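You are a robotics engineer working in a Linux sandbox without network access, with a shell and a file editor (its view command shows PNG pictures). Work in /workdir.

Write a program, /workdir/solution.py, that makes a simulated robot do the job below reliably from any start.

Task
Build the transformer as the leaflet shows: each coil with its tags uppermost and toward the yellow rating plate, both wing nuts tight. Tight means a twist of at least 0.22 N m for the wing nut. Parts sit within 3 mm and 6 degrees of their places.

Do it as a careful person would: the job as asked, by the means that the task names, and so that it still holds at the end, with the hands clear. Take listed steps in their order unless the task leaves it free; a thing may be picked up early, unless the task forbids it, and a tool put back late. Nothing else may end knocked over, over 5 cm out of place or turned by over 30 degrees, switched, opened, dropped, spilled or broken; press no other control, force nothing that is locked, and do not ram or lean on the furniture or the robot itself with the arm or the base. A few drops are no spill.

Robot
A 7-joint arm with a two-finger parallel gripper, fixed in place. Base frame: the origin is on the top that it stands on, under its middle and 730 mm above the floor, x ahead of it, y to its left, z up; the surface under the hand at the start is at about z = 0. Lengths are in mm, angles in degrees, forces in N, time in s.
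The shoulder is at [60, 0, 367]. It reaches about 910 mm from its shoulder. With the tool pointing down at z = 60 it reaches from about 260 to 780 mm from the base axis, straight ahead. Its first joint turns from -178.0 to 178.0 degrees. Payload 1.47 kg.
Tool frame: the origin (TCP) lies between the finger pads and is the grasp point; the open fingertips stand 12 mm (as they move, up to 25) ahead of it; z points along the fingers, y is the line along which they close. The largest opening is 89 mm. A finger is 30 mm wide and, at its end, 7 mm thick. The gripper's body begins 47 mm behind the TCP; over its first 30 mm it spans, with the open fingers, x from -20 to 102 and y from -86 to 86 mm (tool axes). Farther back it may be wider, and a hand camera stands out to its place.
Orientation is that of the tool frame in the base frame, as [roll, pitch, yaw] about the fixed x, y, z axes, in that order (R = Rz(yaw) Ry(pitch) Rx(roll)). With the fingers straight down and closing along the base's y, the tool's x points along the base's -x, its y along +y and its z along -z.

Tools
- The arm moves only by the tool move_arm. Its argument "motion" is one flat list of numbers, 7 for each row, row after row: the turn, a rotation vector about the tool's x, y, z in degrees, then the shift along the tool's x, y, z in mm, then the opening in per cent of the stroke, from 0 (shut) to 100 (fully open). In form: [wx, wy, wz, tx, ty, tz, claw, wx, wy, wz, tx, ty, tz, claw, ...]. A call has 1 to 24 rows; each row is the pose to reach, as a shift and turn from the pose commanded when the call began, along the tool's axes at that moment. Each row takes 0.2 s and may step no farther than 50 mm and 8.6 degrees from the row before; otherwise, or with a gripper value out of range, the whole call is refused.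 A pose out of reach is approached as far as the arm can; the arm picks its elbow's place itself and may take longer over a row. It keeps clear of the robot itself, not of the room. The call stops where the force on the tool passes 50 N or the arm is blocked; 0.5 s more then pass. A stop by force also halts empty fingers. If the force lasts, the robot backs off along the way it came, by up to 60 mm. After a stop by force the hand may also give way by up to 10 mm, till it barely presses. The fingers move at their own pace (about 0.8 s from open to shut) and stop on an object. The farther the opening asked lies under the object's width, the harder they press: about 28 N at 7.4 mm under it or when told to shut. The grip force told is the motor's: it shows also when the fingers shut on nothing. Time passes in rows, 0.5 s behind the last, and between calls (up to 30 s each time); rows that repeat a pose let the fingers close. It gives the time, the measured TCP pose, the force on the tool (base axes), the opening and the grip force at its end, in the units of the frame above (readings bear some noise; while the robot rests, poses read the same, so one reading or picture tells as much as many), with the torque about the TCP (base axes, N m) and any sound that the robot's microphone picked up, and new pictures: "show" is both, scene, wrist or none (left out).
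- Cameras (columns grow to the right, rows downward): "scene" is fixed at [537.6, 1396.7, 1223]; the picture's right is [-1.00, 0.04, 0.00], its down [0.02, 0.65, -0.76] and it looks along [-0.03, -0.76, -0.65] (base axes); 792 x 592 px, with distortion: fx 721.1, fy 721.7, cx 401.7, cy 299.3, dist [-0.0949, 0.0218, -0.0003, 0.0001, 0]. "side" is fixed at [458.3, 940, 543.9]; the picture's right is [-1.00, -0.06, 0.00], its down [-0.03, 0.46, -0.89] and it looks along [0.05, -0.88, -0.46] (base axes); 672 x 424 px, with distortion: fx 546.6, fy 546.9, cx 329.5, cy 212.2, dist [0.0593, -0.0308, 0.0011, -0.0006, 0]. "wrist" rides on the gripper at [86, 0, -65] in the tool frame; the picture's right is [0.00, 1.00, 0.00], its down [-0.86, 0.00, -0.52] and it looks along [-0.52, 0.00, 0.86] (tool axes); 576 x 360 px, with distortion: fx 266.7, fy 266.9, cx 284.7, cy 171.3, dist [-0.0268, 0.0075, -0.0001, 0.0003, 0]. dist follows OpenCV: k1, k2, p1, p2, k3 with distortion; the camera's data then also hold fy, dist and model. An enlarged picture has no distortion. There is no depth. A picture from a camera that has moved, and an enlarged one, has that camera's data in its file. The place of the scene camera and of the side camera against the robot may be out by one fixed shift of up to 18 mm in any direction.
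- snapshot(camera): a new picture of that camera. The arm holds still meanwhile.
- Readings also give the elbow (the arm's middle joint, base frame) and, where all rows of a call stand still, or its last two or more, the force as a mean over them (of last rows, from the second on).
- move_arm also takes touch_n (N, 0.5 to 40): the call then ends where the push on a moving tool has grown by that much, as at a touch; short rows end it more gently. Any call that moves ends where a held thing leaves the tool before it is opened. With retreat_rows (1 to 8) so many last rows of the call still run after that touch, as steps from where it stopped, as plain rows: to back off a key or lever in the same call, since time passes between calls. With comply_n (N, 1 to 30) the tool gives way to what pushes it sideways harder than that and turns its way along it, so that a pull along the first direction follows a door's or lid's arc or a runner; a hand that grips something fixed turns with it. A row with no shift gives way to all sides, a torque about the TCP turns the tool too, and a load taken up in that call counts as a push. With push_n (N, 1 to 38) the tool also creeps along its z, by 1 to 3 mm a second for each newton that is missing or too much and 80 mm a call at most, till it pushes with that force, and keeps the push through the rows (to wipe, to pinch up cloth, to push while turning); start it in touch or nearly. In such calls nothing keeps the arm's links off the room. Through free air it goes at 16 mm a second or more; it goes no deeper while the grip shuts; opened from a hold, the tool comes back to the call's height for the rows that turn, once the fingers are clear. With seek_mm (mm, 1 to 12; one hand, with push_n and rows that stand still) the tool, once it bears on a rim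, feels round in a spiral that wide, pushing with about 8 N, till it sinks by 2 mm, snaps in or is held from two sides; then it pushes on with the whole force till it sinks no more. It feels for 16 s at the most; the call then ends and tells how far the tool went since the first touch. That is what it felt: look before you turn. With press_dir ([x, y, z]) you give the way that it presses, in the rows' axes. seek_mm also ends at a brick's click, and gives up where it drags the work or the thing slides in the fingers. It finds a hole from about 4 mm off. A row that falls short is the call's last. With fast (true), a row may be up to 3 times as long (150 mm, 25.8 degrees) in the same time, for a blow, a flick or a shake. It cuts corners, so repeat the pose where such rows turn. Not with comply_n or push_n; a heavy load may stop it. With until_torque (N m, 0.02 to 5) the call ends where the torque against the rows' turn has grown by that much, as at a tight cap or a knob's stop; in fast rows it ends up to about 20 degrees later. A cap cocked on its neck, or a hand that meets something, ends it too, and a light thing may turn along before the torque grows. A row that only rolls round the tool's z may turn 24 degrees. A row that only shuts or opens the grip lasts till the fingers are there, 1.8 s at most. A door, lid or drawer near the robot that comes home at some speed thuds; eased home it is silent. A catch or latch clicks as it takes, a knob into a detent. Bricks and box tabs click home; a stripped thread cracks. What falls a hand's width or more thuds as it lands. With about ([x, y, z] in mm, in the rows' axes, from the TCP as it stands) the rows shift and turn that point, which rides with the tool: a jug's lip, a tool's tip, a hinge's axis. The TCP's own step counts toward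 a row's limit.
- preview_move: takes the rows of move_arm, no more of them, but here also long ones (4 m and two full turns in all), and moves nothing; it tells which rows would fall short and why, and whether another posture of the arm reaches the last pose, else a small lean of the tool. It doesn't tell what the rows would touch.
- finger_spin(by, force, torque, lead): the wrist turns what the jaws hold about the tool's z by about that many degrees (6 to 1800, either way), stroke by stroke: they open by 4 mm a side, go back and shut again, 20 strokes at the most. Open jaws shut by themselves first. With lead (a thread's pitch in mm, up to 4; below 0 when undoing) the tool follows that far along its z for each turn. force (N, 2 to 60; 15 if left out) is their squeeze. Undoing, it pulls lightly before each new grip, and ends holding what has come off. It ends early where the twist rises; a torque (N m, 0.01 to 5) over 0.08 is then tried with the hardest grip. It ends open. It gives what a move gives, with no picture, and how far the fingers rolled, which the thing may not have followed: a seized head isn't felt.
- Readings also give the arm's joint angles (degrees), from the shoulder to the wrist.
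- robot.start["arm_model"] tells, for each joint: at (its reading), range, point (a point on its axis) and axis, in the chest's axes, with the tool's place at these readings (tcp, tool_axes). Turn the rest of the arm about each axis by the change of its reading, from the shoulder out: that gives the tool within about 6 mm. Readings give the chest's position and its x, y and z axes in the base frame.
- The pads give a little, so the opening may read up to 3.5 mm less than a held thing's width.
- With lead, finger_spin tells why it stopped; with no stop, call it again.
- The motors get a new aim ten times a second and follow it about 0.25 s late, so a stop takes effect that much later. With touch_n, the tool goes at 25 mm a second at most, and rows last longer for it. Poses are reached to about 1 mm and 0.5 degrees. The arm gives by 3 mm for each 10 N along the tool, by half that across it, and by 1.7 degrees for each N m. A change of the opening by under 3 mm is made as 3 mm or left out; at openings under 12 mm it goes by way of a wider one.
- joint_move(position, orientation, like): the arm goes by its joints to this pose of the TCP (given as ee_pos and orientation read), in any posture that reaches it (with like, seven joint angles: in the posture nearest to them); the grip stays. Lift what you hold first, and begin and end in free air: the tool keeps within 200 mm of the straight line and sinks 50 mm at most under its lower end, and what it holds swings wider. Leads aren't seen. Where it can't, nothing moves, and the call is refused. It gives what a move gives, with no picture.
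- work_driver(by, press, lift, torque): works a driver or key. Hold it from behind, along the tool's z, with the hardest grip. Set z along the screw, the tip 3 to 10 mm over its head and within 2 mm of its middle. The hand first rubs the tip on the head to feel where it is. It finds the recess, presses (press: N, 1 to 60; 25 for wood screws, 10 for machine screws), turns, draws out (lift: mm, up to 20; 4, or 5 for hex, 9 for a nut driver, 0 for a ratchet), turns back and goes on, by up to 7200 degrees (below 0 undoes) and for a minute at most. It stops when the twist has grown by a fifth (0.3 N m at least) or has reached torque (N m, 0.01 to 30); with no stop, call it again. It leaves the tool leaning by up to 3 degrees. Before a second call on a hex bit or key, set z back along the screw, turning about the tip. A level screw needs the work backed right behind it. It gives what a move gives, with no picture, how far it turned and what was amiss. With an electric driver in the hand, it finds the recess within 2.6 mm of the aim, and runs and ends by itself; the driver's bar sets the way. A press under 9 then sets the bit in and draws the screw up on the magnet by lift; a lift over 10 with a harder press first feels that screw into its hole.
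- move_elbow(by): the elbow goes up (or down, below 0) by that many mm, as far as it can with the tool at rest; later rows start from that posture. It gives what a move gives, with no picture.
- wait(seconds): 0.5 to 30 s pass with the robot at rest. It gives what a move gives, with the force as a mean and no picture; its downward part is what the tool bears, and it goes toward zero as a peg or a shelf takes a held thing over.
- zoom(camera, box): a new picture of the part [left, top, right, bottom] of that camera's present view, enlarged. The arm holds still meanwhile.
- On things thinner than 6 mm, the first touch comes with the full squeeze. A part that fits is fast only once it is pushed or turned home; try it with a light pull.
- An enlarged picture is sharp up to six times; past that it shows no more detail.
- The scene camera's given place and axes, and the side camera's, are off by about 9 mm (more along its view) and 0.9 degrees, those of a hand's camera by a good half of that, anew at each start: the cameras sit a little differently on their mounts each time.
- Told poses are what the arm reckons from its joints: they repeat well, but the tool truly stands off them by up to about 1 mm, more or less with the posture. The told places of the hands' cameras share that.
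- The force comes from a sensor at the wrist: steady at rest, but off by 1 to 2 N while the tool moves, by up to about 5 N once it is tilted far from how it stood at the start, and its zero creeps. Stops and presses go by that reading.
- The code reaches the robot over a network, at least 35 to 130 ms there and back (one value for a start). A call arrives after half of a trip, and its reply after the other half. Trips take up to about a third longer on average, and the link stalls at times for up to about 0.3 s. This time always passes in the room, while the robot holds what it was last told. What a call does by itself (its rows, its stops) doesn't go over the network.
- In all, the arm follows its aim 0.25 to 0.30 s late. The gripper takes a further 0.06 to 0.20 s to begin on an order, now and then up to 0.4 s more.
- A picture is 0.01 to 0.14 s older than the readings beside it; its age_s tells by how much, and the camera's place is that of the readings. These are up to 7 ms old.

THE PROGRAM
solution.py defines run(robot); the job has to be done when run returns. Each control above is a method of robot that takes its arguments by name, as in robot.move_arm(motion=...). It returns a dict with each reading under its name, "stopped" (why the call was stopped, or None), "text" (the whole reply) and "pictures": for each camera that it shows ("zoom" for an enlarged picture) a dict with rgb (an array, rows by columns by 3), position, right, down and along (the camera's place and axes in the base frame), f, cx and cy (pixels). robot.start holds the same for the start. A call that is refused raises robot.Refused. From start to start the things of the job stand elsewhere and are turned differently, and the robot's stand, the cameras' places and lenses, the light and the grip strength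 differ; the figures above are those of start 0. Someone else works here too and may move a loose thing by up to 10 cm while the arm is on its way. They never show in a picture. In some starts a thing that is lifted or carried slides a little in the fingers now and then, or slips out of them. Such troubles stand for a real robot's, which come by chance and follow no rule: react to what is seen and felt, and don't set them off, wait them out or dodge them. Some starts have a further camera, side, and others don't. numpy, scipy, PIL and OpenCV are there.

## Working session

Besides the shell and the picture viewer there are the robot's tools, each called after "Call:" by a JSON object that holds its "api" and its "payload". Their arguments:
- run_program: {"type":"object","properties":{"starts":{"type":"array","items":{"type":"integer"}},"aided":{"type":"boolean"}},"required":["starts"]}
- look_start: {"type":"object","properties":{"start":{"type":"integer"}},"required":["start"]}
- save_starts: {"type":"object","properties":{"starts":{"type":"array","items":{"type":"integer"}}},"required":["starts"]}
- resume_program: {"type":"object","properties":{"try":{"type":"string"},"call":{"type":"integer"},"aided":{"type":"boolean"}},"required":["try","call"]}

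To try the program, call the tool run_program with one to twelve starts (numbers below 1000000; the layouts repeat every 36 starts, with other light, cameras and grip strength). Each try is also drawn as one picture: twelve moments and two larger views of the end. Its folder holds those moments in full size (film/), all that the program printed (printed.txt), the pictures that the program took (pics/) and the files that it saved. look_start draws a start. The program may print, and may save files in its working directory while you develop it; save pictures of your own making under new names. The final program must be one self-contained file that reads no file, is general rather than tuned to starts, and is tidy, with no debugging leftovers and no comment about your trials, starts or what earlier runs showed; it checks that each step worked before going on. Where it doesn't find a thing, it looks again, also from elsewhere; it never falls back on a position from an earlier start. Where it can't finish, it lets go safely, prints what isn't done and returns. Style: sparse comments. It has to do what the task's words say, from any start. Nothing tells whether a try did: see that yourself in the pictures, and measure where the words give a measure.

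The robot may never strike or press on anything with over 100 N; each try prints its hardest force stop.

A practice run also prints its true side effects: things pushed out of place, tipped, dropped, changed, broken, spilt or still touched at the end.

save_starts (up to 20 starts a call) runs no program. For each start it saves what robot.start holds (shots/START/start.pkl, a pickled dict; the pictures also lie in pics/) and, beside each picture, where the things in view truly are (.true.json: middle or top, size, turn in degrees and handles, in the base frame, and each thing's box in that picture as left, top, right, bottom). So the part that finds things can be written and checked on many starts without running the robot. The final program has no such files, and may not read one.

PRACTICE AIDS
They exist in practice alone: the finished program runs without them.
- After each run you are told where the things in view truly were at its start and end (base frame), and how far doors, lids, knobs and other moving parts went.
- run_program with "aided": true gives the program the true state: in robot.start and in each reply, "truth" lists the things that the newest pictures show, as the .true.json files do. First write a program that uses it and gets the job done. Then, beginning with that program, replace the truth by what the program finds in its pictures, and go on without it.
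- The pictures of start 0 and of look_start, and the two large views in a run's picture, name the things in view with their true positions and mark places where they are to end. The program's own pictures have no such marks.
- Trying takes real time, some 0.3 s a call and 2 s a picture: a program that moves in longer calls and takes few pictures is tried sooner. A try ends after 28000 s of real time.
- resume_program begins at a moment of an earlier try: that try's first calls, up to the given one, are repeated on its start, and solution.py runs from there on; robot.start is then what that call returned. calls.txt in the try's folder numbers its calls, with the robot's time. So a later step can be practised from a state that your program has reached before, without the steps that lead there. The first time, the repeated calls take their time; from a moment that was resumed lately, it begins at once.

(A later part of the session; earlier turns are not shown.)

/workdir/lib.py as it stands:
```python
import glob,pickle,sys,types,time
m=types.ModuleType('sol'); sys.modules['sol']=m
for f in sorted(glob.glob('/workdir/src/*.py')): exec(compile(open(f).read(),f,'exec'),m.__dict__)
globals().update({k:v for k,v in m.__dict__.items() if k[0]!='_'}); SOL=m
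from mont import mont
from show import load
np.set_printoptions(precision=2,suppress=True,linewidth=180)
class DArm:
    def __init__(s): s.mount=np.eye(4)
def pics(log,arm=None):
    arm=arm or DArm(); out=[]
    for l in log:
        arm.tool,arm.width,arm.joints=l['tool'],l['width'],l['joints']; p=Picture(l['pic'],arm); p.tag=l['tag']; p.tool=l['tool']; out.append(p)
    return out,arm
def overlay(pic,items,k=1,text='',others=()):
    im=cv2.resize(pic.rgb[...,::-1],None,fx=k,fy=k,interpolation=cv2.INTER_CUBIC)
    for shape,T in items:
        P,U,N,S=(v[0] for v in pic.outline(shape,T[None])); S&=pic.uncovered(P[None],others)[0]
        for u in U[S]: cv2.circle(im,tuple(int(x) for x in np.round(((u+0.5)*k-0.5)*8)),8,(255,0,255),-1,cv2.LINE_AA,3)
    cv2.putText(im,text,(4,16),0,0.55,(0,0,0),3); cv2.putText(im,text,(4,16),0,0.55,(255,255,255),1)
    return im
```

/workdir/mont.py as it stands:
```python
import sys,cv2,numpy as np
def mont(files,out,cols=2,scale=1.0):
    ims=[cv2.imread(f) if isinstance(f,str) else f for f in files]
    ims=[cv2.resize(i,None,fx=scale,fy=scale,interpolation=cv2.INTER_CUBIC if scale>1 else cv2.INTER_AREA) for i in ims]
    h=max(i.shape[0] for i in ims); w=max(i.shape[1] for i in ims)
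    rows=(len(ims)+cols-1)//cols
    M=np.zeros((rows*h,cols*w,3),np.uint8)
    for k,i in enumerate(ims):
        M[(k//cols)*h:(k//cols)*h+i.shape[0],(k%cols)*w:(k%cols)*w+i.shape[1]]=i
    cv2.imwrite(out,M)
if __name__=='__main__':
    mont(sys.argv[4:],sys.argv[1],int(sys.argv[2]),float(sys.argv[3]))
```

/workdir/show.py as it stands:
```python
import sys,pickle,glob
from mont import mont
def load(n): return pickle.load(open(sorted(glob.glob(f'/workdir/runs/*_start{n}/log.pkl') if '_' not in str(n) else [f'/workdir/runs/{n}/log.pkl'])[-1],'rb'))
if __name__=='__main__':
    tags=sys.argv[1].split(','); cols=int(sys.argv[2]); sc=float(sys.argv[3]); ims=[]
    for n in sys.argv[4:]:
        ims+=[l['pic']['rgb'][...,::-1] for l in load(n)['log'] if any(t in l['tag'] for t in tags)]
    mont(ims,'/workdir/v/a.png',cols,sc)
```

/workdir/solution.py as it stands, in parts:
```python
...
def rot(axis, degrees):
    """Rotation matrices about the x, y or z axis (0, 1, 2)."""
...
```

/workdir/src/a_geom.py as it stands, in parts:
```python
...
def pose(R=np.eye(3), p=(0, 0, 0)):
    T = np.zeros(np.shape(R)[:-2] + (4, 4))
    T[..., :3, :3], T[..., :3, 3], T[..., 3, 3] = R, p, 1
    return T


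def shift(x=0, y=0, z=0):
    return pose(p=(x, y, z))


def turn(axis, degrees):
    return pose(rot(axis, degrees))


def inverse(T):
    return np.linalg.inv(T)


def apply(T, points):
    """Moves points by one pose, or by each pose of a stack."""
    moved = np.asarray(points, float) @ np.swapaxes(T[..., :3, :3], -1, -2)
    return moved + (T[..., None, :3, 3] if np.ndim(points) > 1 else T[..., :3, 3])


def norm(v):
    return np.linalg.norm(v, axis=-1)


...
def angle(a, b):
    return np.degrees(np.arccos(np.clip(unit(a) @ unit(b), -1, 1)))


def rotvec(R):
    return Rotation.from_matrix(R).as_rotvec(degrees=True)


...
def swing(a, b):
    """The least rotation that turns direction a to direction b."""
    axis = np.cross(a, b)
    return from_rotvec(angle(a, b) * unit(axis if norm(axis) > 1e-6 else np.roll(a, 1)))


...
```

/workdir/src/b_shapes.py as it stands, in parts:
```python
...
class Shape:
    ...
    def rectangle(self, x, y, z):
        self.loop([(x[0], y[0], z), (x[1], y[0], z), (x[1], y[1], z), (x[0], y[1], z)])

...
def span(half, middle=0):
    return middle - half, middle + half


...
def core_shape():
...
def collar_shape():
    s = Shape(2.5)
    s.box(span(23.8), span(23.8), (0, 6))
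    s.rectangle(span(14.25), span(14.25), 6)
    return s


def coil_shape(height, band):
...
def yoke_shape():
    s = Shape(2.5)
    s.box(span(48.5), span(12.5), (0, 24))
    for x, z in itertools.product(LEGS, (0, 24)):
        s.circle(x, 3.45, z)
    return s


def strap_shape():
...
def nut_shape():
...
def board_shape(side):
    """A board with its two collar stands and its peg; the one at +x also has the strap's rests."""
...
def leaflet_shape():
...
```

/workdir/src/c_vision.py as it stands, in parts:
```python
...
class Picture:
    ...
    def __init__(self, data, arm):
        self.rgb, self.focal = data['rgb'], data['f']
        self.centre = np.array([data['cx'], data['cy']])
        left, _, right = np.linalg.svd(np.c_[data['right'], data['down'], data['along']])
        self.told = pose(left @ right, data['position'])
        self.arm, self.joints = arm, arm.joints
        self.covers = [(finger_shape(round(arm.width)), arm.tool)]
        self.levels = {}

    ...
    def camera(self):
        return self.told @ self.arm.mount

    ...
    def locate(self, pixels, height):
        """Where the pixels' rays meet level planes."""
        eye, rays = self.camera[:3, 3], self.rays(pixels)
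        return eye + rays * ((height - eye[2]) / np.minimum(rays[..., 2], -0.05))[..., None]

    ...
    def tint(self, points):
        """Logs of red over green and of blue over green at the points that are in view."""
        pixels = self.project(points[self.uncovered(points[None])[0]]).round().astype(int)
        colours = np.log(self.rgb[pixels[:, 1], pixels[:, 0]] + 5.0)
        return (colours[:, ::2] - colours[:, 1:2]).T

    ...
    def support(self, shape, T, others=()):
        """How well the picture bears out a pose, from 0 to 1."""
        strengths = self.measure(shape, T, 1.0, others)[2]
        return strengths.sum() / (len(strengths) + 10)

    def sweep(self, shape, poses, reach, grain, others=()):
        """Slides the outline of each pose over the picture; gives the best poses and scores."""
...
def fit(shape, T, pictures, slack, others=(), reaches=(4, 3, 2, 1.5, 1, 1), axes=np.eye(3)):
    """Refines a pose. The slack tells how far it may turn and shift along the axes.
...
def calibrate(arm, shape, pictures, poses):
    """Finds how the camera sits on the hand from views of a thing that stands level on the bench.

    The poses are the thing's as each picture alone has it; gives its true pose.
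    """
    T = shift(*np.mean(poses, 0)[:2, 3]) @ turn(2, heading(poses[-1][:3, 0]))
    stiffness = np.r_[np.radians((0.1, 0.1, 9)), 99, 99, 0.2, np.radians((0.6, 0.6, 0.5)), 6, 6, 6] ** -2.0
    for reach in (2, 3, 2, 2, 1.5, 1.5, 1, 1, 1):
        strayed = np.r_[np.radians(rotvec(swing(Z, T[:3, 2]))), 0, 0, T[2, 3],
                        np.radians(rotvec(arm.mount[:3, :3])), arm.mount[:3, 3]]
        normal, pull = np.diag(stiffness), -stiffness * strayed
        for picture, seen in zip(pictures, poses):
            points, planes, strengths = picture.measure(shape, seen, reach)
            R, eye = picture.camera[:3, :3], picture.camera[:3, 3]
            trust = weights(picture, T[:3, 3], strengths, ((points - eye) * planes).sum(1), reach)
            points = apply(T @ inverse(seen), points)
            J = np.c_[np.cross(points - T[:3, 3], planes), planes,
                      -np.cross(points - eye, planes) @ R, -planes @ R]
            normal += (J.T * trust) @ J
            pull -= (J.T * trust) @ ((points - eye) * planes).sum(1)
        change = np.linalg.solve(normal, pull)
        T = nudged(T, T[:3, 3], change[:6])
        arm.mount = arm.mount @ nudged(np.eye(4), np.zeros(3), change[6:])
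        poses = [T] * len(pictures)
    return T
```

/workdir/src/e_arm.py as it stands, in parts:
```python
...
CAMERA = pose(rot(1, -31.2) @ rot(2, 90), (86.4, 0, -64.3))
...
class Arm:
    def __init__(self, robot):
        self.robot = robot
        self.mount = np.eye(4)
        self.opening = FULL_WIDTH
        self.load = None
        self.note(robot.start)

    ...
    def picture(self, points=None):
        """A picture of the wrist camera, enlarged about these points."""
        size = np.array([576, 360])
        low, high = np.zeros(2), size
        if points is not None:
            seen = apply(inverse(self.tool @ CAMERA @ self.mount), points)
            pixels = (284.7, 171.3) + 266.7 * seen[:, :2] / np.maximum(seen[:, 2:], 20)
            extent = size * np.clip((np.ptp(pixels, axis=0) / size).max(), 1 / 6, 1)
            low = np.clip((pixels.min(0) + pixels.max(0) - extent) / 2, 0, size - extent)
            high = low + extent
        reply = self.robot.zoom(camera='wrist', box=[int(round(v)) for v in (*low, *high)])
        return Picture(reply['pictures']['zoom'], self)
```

```bash
cd /workdir && python3 - <<'E'
p='/workdir/src/c_vision.py'; s=open(p).read()
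s=s.replace('''        left, _, right = np.linalg.svd(np.c_[data['right'], data['down'], data['along']])
        self.told = pose(left @ right, data['position'])
        self.arm, self.joints = arm, arm.joints
''','''        self.arm, self.tool, self.joints = arm, arm.tool, arm.joints
''')
s=s.replace("return self.told @ self.arm.mount","return self.tool @ self.arm.mount")
s=s.replace('''    stiffness = np.r_[np.radians((0.1, 0.1, 9)), 99, 99, 0.2, np.radians((0.6, 0.6, 0.5)), 6, 6, 6] ** -2.0
''','''    slack = np.r_[np.radians((0.1, 0.1, 9)), 99, 99, 0.2, np.radians((0.6, 0.6, 0.5)), 6, 6, 6]
    stiffness, told = slack ** -2.0, arm.mount
''')
s=s.replace('''        strayed = np.r_[np.radians(rotvec(swing(Z, T[:3, 2]))), 0, 0, T[2, 3],
                        np.radians(rotvec(arm.mount[:3, :3])), arm.mount[:3, 3]]
''','''        off = inverse(told) @ arm.mount
        strayed = np.r_[np.radians(rotvec(swing(Z, T[:3, 2]))), 0, 0, T[2, 3],
                        np.radians(rotvec(off[:3, :3])), off[:3, 3]]
''')
open(p,'w').write(s)
p='/workdir/src/e_arm.py'; s=open(p).read()
s=s.replace("        self.mount = np.eye(4)\n","        self.mount = CAMERA\n").replace("self.tool @ CAMERA @ self.mount","self.tool @ self.mount")
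open(p,'w').write(s)
p='/workdir/lib.py'; s=open(p).read()
s=s.replace("s.mount=np.eye(4)","s.mount=CAMERA")
open(p,'w').write(s)
E
cat > src/f_kinds.py <<'E'
# ---------------------------------------------------------------- the things

def ring(half, z):
    return np.array([(x, y, z) for x in (-half, 0, half) for y in (-half, 0, half) if x or y], float)


def leaning(tilt, bearings, up=Z):
    return [swing(Z, up) @ rot(2, bearing) @ rot(1, tilt) @ Z for bearing in bearings]


@dataclass(eq=False)
class Kind:
    name: str
    shape: Shape
    count: int
    rests: list
    paint: np.ndarray

    def poses(self, place):
        """The ways it may lie, about a place."""
        step = min(260 / self.shape.radius, 12)
        found = []
        for up, period in self.rests:
            R = swing(up, Z)
            T = pose(R, -R @ self.shape.middle)
            T[2, 3] -= apply(T, self.shape.vertices)[:, 2].min()
            yaws = np.linspace(0, period, int(period / step) + 1, endpoint=False)
            found.append(shift(*place) @ turn(2, yaws) @ T)
        return np.concatenate(found)


def coil_kind(name, height, band):
    rests = [(up, 360) for up in (Z, *leaning(13, range(0, 360, 45)), -Z, X, -X, -Y)]
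    paint = np.r_[ring(24.3, height / 2 - 2.5), ring(24.3, height / 2 + 2.5)]
    return Kind(name, coil_shape(height, band), 2, rests, paint)


COLLAR = Kind('collar', collar_shape(), 4, [(Z, 90), *((up, 360) for up in leaning(13, (0, 45)))],
              np.r_[ring(17, 6), ring(21, 6)])
YELLOW = coil_kind('yellow coil', 30, 6.5)
GREEN = coil_kind('green coil', 24, 5.4)
YOKE = Kind('yoke', yoke_shape(), 1,
            [(Z, 180), (Y, 180), (X, 180), *((up, 360) for up in (*leaning(11, [0]), *leaning(18, [90]),
                                                                   *leaning(11, [90], Y), *leaning(18, [0], Y)))],
            np.concatenate([ring(8, z) * (3, 1, 1) for z in (0, 24)]))
STRAP = Kind('strap', strap_shape(), 1, [(Z, 180), *((up, 360) for up in (*leaning(7, [0]), *leaning(18, [90])))],
             ring(9, 4.5) * (3, 1, 1))
NUT = Kind('wing nut', nut_shape(), 2,
           [(Z, 180), (-Z, 180), (Y, 360), *((up, 360) for up in leaning(22, range(0, 360, 45), Y)),
            *((up, 360) for up in leaning(22, (0, 90)))],
           np.array([(x, 0, z) for x, z in ((-14, 14), (14, 14), (-10, 9), (10, 9), (0, 5))], float))
KINDS = (COLLAR, YELLOW, GREEN, STRAP, YOKE, NUT)
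CORE = core_shape()


E
cat > /tmp/t4.py <<'E'
import sys; sys.path.insert(0,'/workdir')
from lib import *
ims=[]
def calib(D):
    P,arm=pics(D['log']); co=[t for t in D['truth'] if 'core' in t['name']][0]; C=shift(*co['centre'][:2])@turn(2,co['yaw'])
    S=[p for p in P if p.tag[:4] in ('spin','core')]; Fs=[]
    for p in S:
        T,s=p.sweep(CORE,np.concatenate([shift(z=z)@C@turn(2,np.arange(-3,4,3.)) for z in (-9,-3,3,9)]),20,1.0)
        Fs.append(fit(CORE,T[0],[p],(1,1,5,10,10,6),reaches=(4,3,3,2,1.5,1,1)))
    return P,arm,calibrate(arm,CORE,S,Fs)
if __name__=='__main__':
  for n in sys.argv[1:]:
    D=load(n); P,arm,C=calib(D)
    for p in P:
        ks=[k for k in KINDS if k.name in p.tag]
        if not ks: continue
        k=ks[0]; mid=p.locate(np.array([288,179.]),15.); t=min([t for t in D['truth'] if t['name']==p.tag],key=lambda t:norm(np.array(t['centre'])-mid)); c=np.array(t['centre'])
        out=[]
        for kk in KINDS:
            t0=time.time(); T,s=p.sweep(kk.shape,kk.poses((c[0]+5,c[1]-7,5)),25,0.7 if kk is NUT else 1.2); t1=time.time()
            Fs=[fit(kk.shape,t_,[p],(10,10,10,10,10,6)) for t_ in T[:4]]; sc=[p.support(kk.shape,F) for F in Fs]; F=Fs[np.argmax(sc)]
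            out.append(f'{"*" if kk is k else ""}{s[0]:.2f}/{max(sc):.2f}')
            if kk is k:
                info=[apply(F,k.shape.middle)-c,round(angle(F[:3,2],Z)),t['tilt'],np.median(p.tint(apply(F,k.paint)),axis=1),round(t1-t0,2),round(time.time()-t1,2)]
                ims.append(overlay(p,[(k.shape,F)],text=f'{n} {max(sc):.2f}'))
        print(n,k.name[:6],*out,*info)
  mont(ims,'/workdir/v/a.png',6,0.56)
E
python3 /tmp/t4.py 30 31 12
```

```text
30 collar *0.00/0.00 0.00/0.11 0.00/0.09 0.57/0.10 0.49/0.09 0.00/0.00 [ 19.56  25.96 -11.  ] 0 0 [nan nan] 0.07 0.04
30 collar *0.73/0.78 0.70/0.79 0.70/0.80 0.55/0.22 0.60/0.59 0.60/0.61 [-0.52  0.78 -1.95] 11 0 [ 0.55 -0.17] 0.06 0.05
30 yellow 0.82/0.52 *0.75/0.80 0.76/0.78 0.53/0.54 0.58/0.61 0.58/0.42 [-0.17  0.14  0.4 ] 1 0 [ 0.09 -0.39] 0.76 0.1
30 green  0.77/0.56 0.75/0.84 *0.76/0.81 0.40/0.36 0.50/0.55 0.48/0.41 [ 1.59 -2.36 -3.2 ] 10 0 [ 0.07 -0.23] 0.9 0.14
30 yoke 0.55/0.32 0.60/0.33 0.61/0.40 0.78/0.63 *0.82/0.86 0.52/0.37 [ 0.01  0.95 -1.79] 6 6 [ 0.07 -0.12] 0.38 0.07
30 wing n 0.50/0.22 0.50/0.20 0.54/0.22 0.62/0.11 0.72/0.00 *0.69/0.59 [-0.11  0.07 -1.23] 83 90 [nan nan] 0.42 0.07
30 collar *0.79/0.76 0.69/0.44 0.72/0.46 0.45/0.46 0.46/0.47 0.54/0.45 [0.08 1.01 0.13] 1 0 [ 0.43 -0.14] 0.09 0.09
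30 collar *0.72/0.67 0.69/0.50 0.69/0.47 0.53/0.44 0.67/0.00 0.63/0.43 [-1.78  6.1  -3.95] 22 0 [ 0.55 -0.18] 0.08 0.08
30 yellow 0.79/0.49 *0.79/0.79 0.80/0.75 0.44/0.32 0.47/0.38 0.54/0.46 [ 8.34  1.84 -1.57] 178 0 [ 0.25 -0.66] 1.11 0.16
30 green  0.79/0.59 0.71/0.79 *0.73/0.82 0.49/0.47 0.63/0.65 0.51/0.55 [-0.25 -0.38  0.9 ] 1 0 [ 0.08 -0.26] 1.12 0.16
30 strap 0.53/0.26 0.68/0.36 0.68/0.39 *0.83/0.83 0.75/0.71 0.59/0.39 [-0.06  0.39 -1.09] 2 0 [-0.04  0.02] 0.14 0.04
30 wing n 0.43/0.22 0.49/0.42 0.48/0.40 0.42/0.55 0.44/0.54 *0.70/0.72 [-1.63  2.26 -4.08] 1 0 [ 0.22 -0.42] 0.42 0.05
31 collar *0.00/0.06 0.00/0.07 0.00/0.06 0.55/0.06 0.23/0.35 0.00/0.00 [ 17.36  27.02 -11.04] 0 0 [ 0.22 -0.32] 0.06 0.05
31 collar *0.72/0.77 0.70/0.77 0.70/0.76 0.53/0.26 0.63/0.57 0.56/0.60 [ 0.14 -0.08 -1.24] 4 0 [ 0.58 -0.16] 0.06 0.05
31 yellow 0.78/0.56 *0.78/0.71 0.78/0.76 0.54/0.42 0.59/0.59 0.53/0.43 [-0.45  1.42 -3.24] 3 0 [ 0.06 -0.16] 1.13 0.16
31 green  0.76/0.54 0.78/0.85 *0.77/0.85 0.49/0.46 0.67/0.54 0.50/0.42 [1.21 0.18 0.62] 1 0 [ 0.09 -0.21] 0.93 0.13
31 yoke 0.49/0.39 0.54/0.30 0.56/0.35 0.67/0.61 *0.80/0.76 0.50/0.38 [ 0.89  0.69 -0.78] 89 90 [ 0.11 -0.19] 0.43 0.08
31 wing n 0.50/0.28 0.48/0.32 0.48/0.27 0.52/0.57 0.64/0.63 *0.72/0.67 [-0.4  -0.61 -2.82] 90 90 [0.02 0.  ] 0.59 0.1
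31 collar *0.80/0.76 0.66/0.37 0.72/0.43 0.44/0.41 0.46/0.34 0.53/0.45 [-0.12 -0.9   0.68] 1 0 [ 0.48 -0.13] 0.09 0.1
31 collar *0.78/0.75 0.69/0.50 0.73/0.46 0.50/0.24 0.60/0.38 0.54/0.51 [ 0.59 -1.44  0.72] 0 0 [ 0.54 -0.15] 0.06 0.06
31 yellow 0.75/0.49 *0.76/0.72 0.76/0.68 0.43/0.22 0.54/0.53 0.52/0.39 [ 0.36 -0.44 -0.77] 14 16 [ 0.22 -0.88] 0.77 0.1
31 green  0.80/0.57 0.79/0.80 *0.79/0.80 0.48/0.22 0.54/0.30 0.51/0.38 [ 0.59 -1.13  1.72] 1 0 [-0.08 -0.36] 0.73 0.1
31 strap 0.46/0.24 0.65/0.36 0.65/0.36 *0.81/0.78 0.76/0.69 0.55/0.52 [-0.36 -0.77 -1.44] 7 0 [-0.03  0.07] 0.14 0.04
31 wing n 0.43/0.23 0.47/0.23 0.49/0.22 0.44/0.40 0.51/0.37 *0.66/0.69 [-0.53  0.05 -2.84] 1 0 [ 0.23 -0.35] 0.33 0.05
12 collar *0.00/0.00 0.00/0.22 0.00/0.15 0.55/0.08 0.23/0.09 0.00/0.00 [ 40.32   4.75 -11.  ] 0 0 [nan nan] 0.05 0.03
12 collar *0.70/0.72 0.66/0.78 0.66/0.77 0.63/0.10 0.63/0.37 0.58/0.58 [-0.32  0.09 -0.1 ] 10 0 [ 0.54 -0.13] 0.06 0.04
12 yellow 0.73/0.46 *0.76/0.83 0.74/0.84 0.40/0.27 0.64/0.63 0.52/0.37 [-0.49 -0.17  0.48] 1 0 [ 0.05 -0.18] 0.81 0.1
12 green  0.80/0.56 0.77/0.65 *0.75/0.76 0.45/0.33 0.50/0.51 0.57/0.51 [-1.29  7.86  0.52] 180 0 [-0.   -0.01] 1.14 0.15
12 yoke 0.43/0.31 0.46/0.37 0.50/0.32 0.62/0.49 *0.69/0.76 0.43/0.34 [ 0.68 -0.75 -2.33] 19 18 [ 0.08 -0.16] 0.4 0.09
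12 wing n 0.39/0.26 0.44/0.29 0.44/0.30 0.48/0.52 0.56/0.62 *0.68/0.71 [0.54 0.02 1.27] 91 91 [ 0.05 -0.12] 0.5 0.1
12 collar *0.80/0.80 0.66/0.47 0.71/0.49 0.42/0.33 0.44/0.49 0.57/0.51 [-0.97  1.01  0.43] 0 0 [ 0.44 -0.12] 0.07 0.06
12 collar *0.82/0.76 0.72/0.54 0.73/0.53 0.51/0.30 0.55/0.47 0.55/0.56 [-0.78  0.77  0.5 ] 0 0 [ 0.54 -0.15] 0.07 0.07
12 yellow 0.81/0.52 *0.78/0.74 0.76/0.68 0.52/0.51 0.52/0.60 0.55/0.39 [ 5.99 -2.16 -3.05] 177 0 [ 0.23 -0.6 ] 0.78 0.12
12 green  0.80/0.52 0.75/0.81 *0.77/0.83 0.51/0.56 0.54/0.51 0.53/0.42 [ 0.16  1.69 -0.98] 3 0 [ 0.02 -0.19] 0.68 0.11
12 strap 0.46/0.30 0.51/0.33 0.45/0.31 *0.82/0.82 0.70/0.64 0.53/0.41 [-0.56  0.69 -0.21] 10 0 [-0.08  0.09] 0.18 0.06
12 wing n 0.41/0.40 0.44/0.41 0.44/0.40 0.54/0.55 0.56/0.38 *0.71/0.70 [-1.12  0.85 -0.58] 90 90 [ 0.04 -0.07] 0.47 0.09
numpy/_core/fromnumeric.py:3860: RuntimeWarning: Mean of empty slice.
  return _methods._mean(a, axis=axis, dtype=dtype,
numpy/_core/_methods.py:136: RuntimeWarning: invalid value encountered in divide
  ret = um.true_divide(
```

View /workdir/v/a.png

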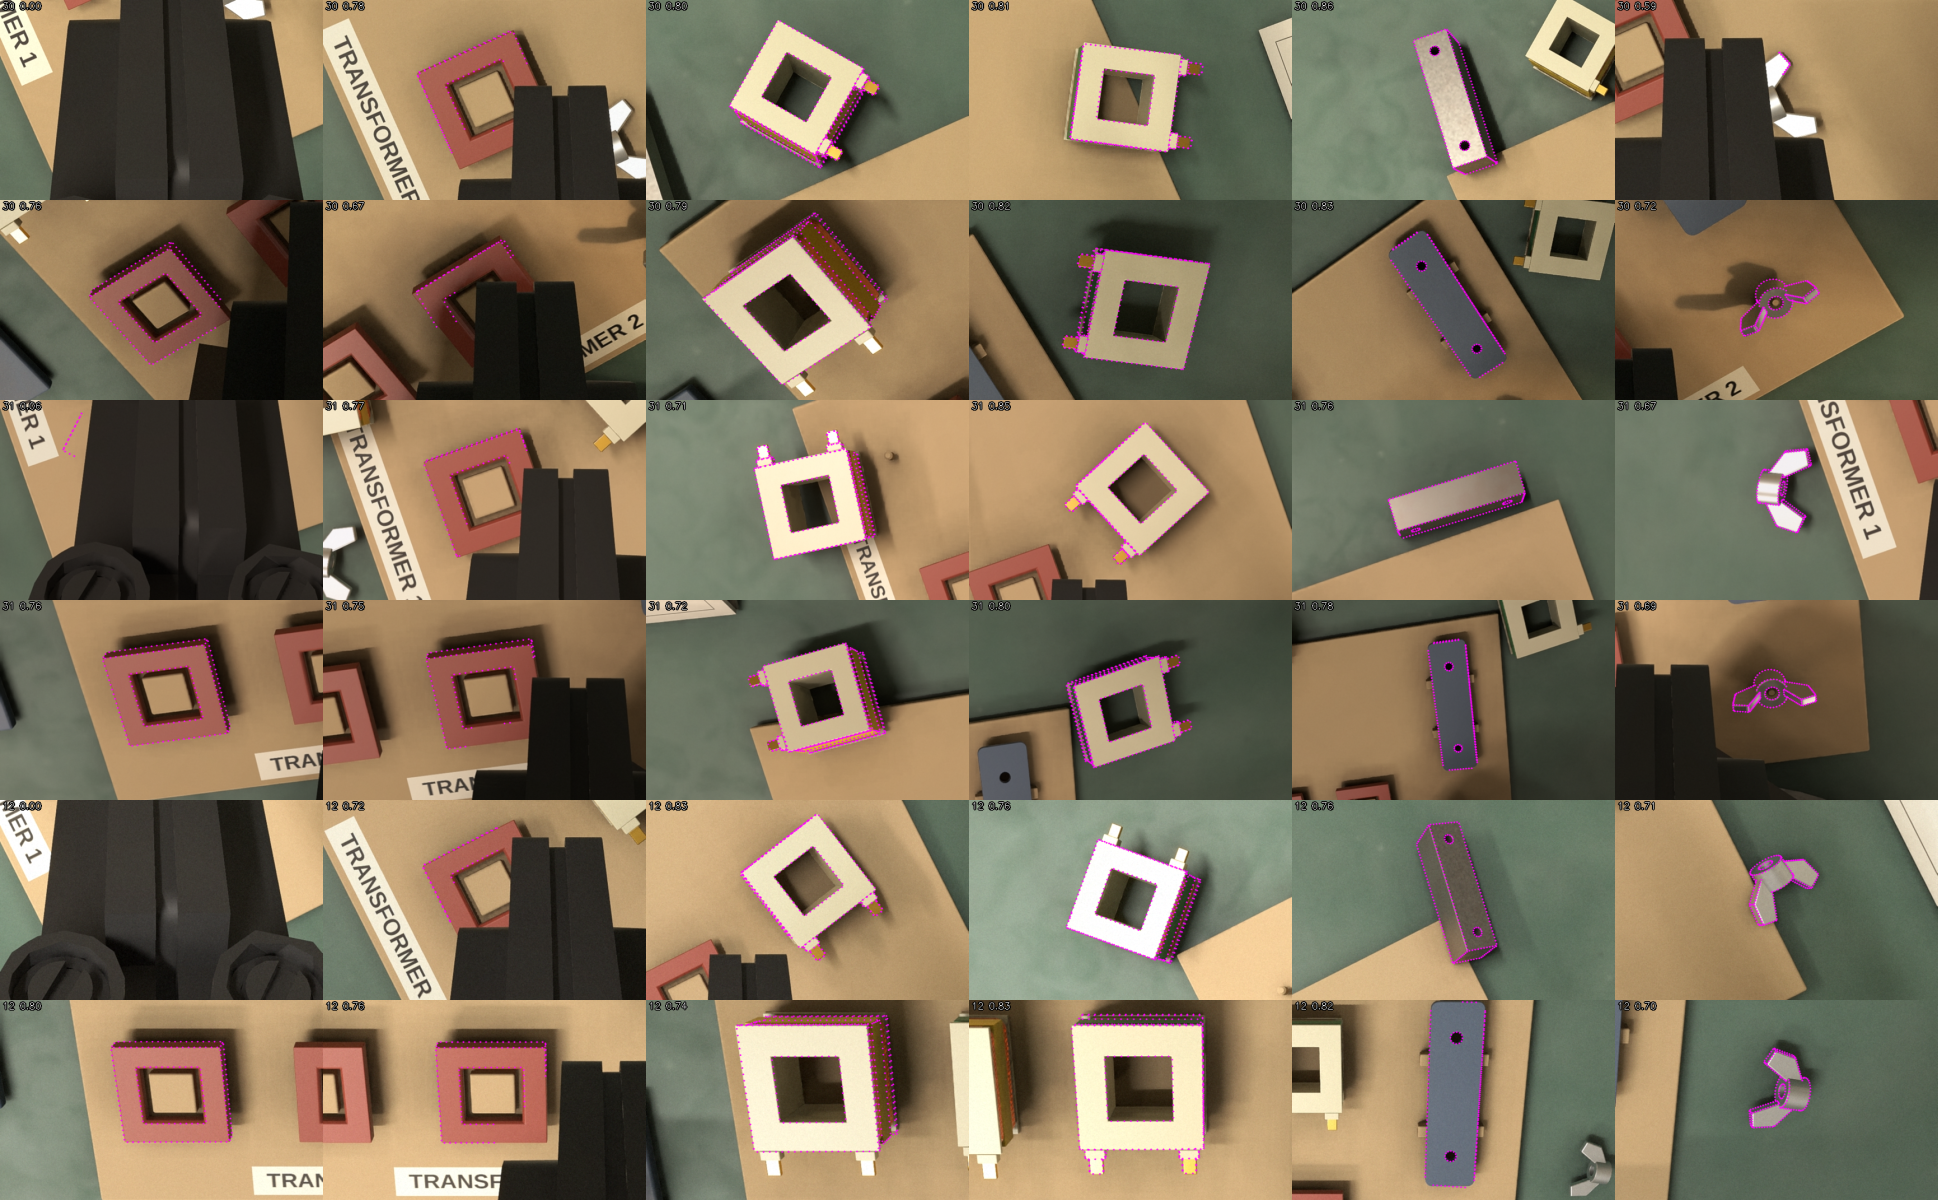

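```bash
cd /workdir && cat > /tmp/t5.py <<'E'
import sys; sys.path.insert(0,'/workdir'); sys.path.insert(0,'/tmp')
from t4 import *
L=leaflet_shape()
for n in (12,31):
    D=load(n); P,arm,C=calib(D); items=[]
    for t in D['truth']:
        T=shift(*t['centre'][:2])@turn(2,t['yaw'])
        if 'leaflet' in t['name']: items.append((L,T))
        if 'board' in t['name']:
            b=board_shape(1 if 'yoke' in t['name'] else -1)
            for F,h in zip(b.frames[1:],b.halves[1:]): b.step=3; b.rectangle(span(h[0],F[0,3]),span(h[1],F[1,3]),2*h[2])
            items.append((b,T))
    for p in P:
        if p.tag in('wide-290','wide0'): ims.append(overlay(p,items,k=1.5))
mont(ims,'/workdir/v/a.png',2,1)
E
python3 /tmp/t5.py
```

```text
(no output)
```

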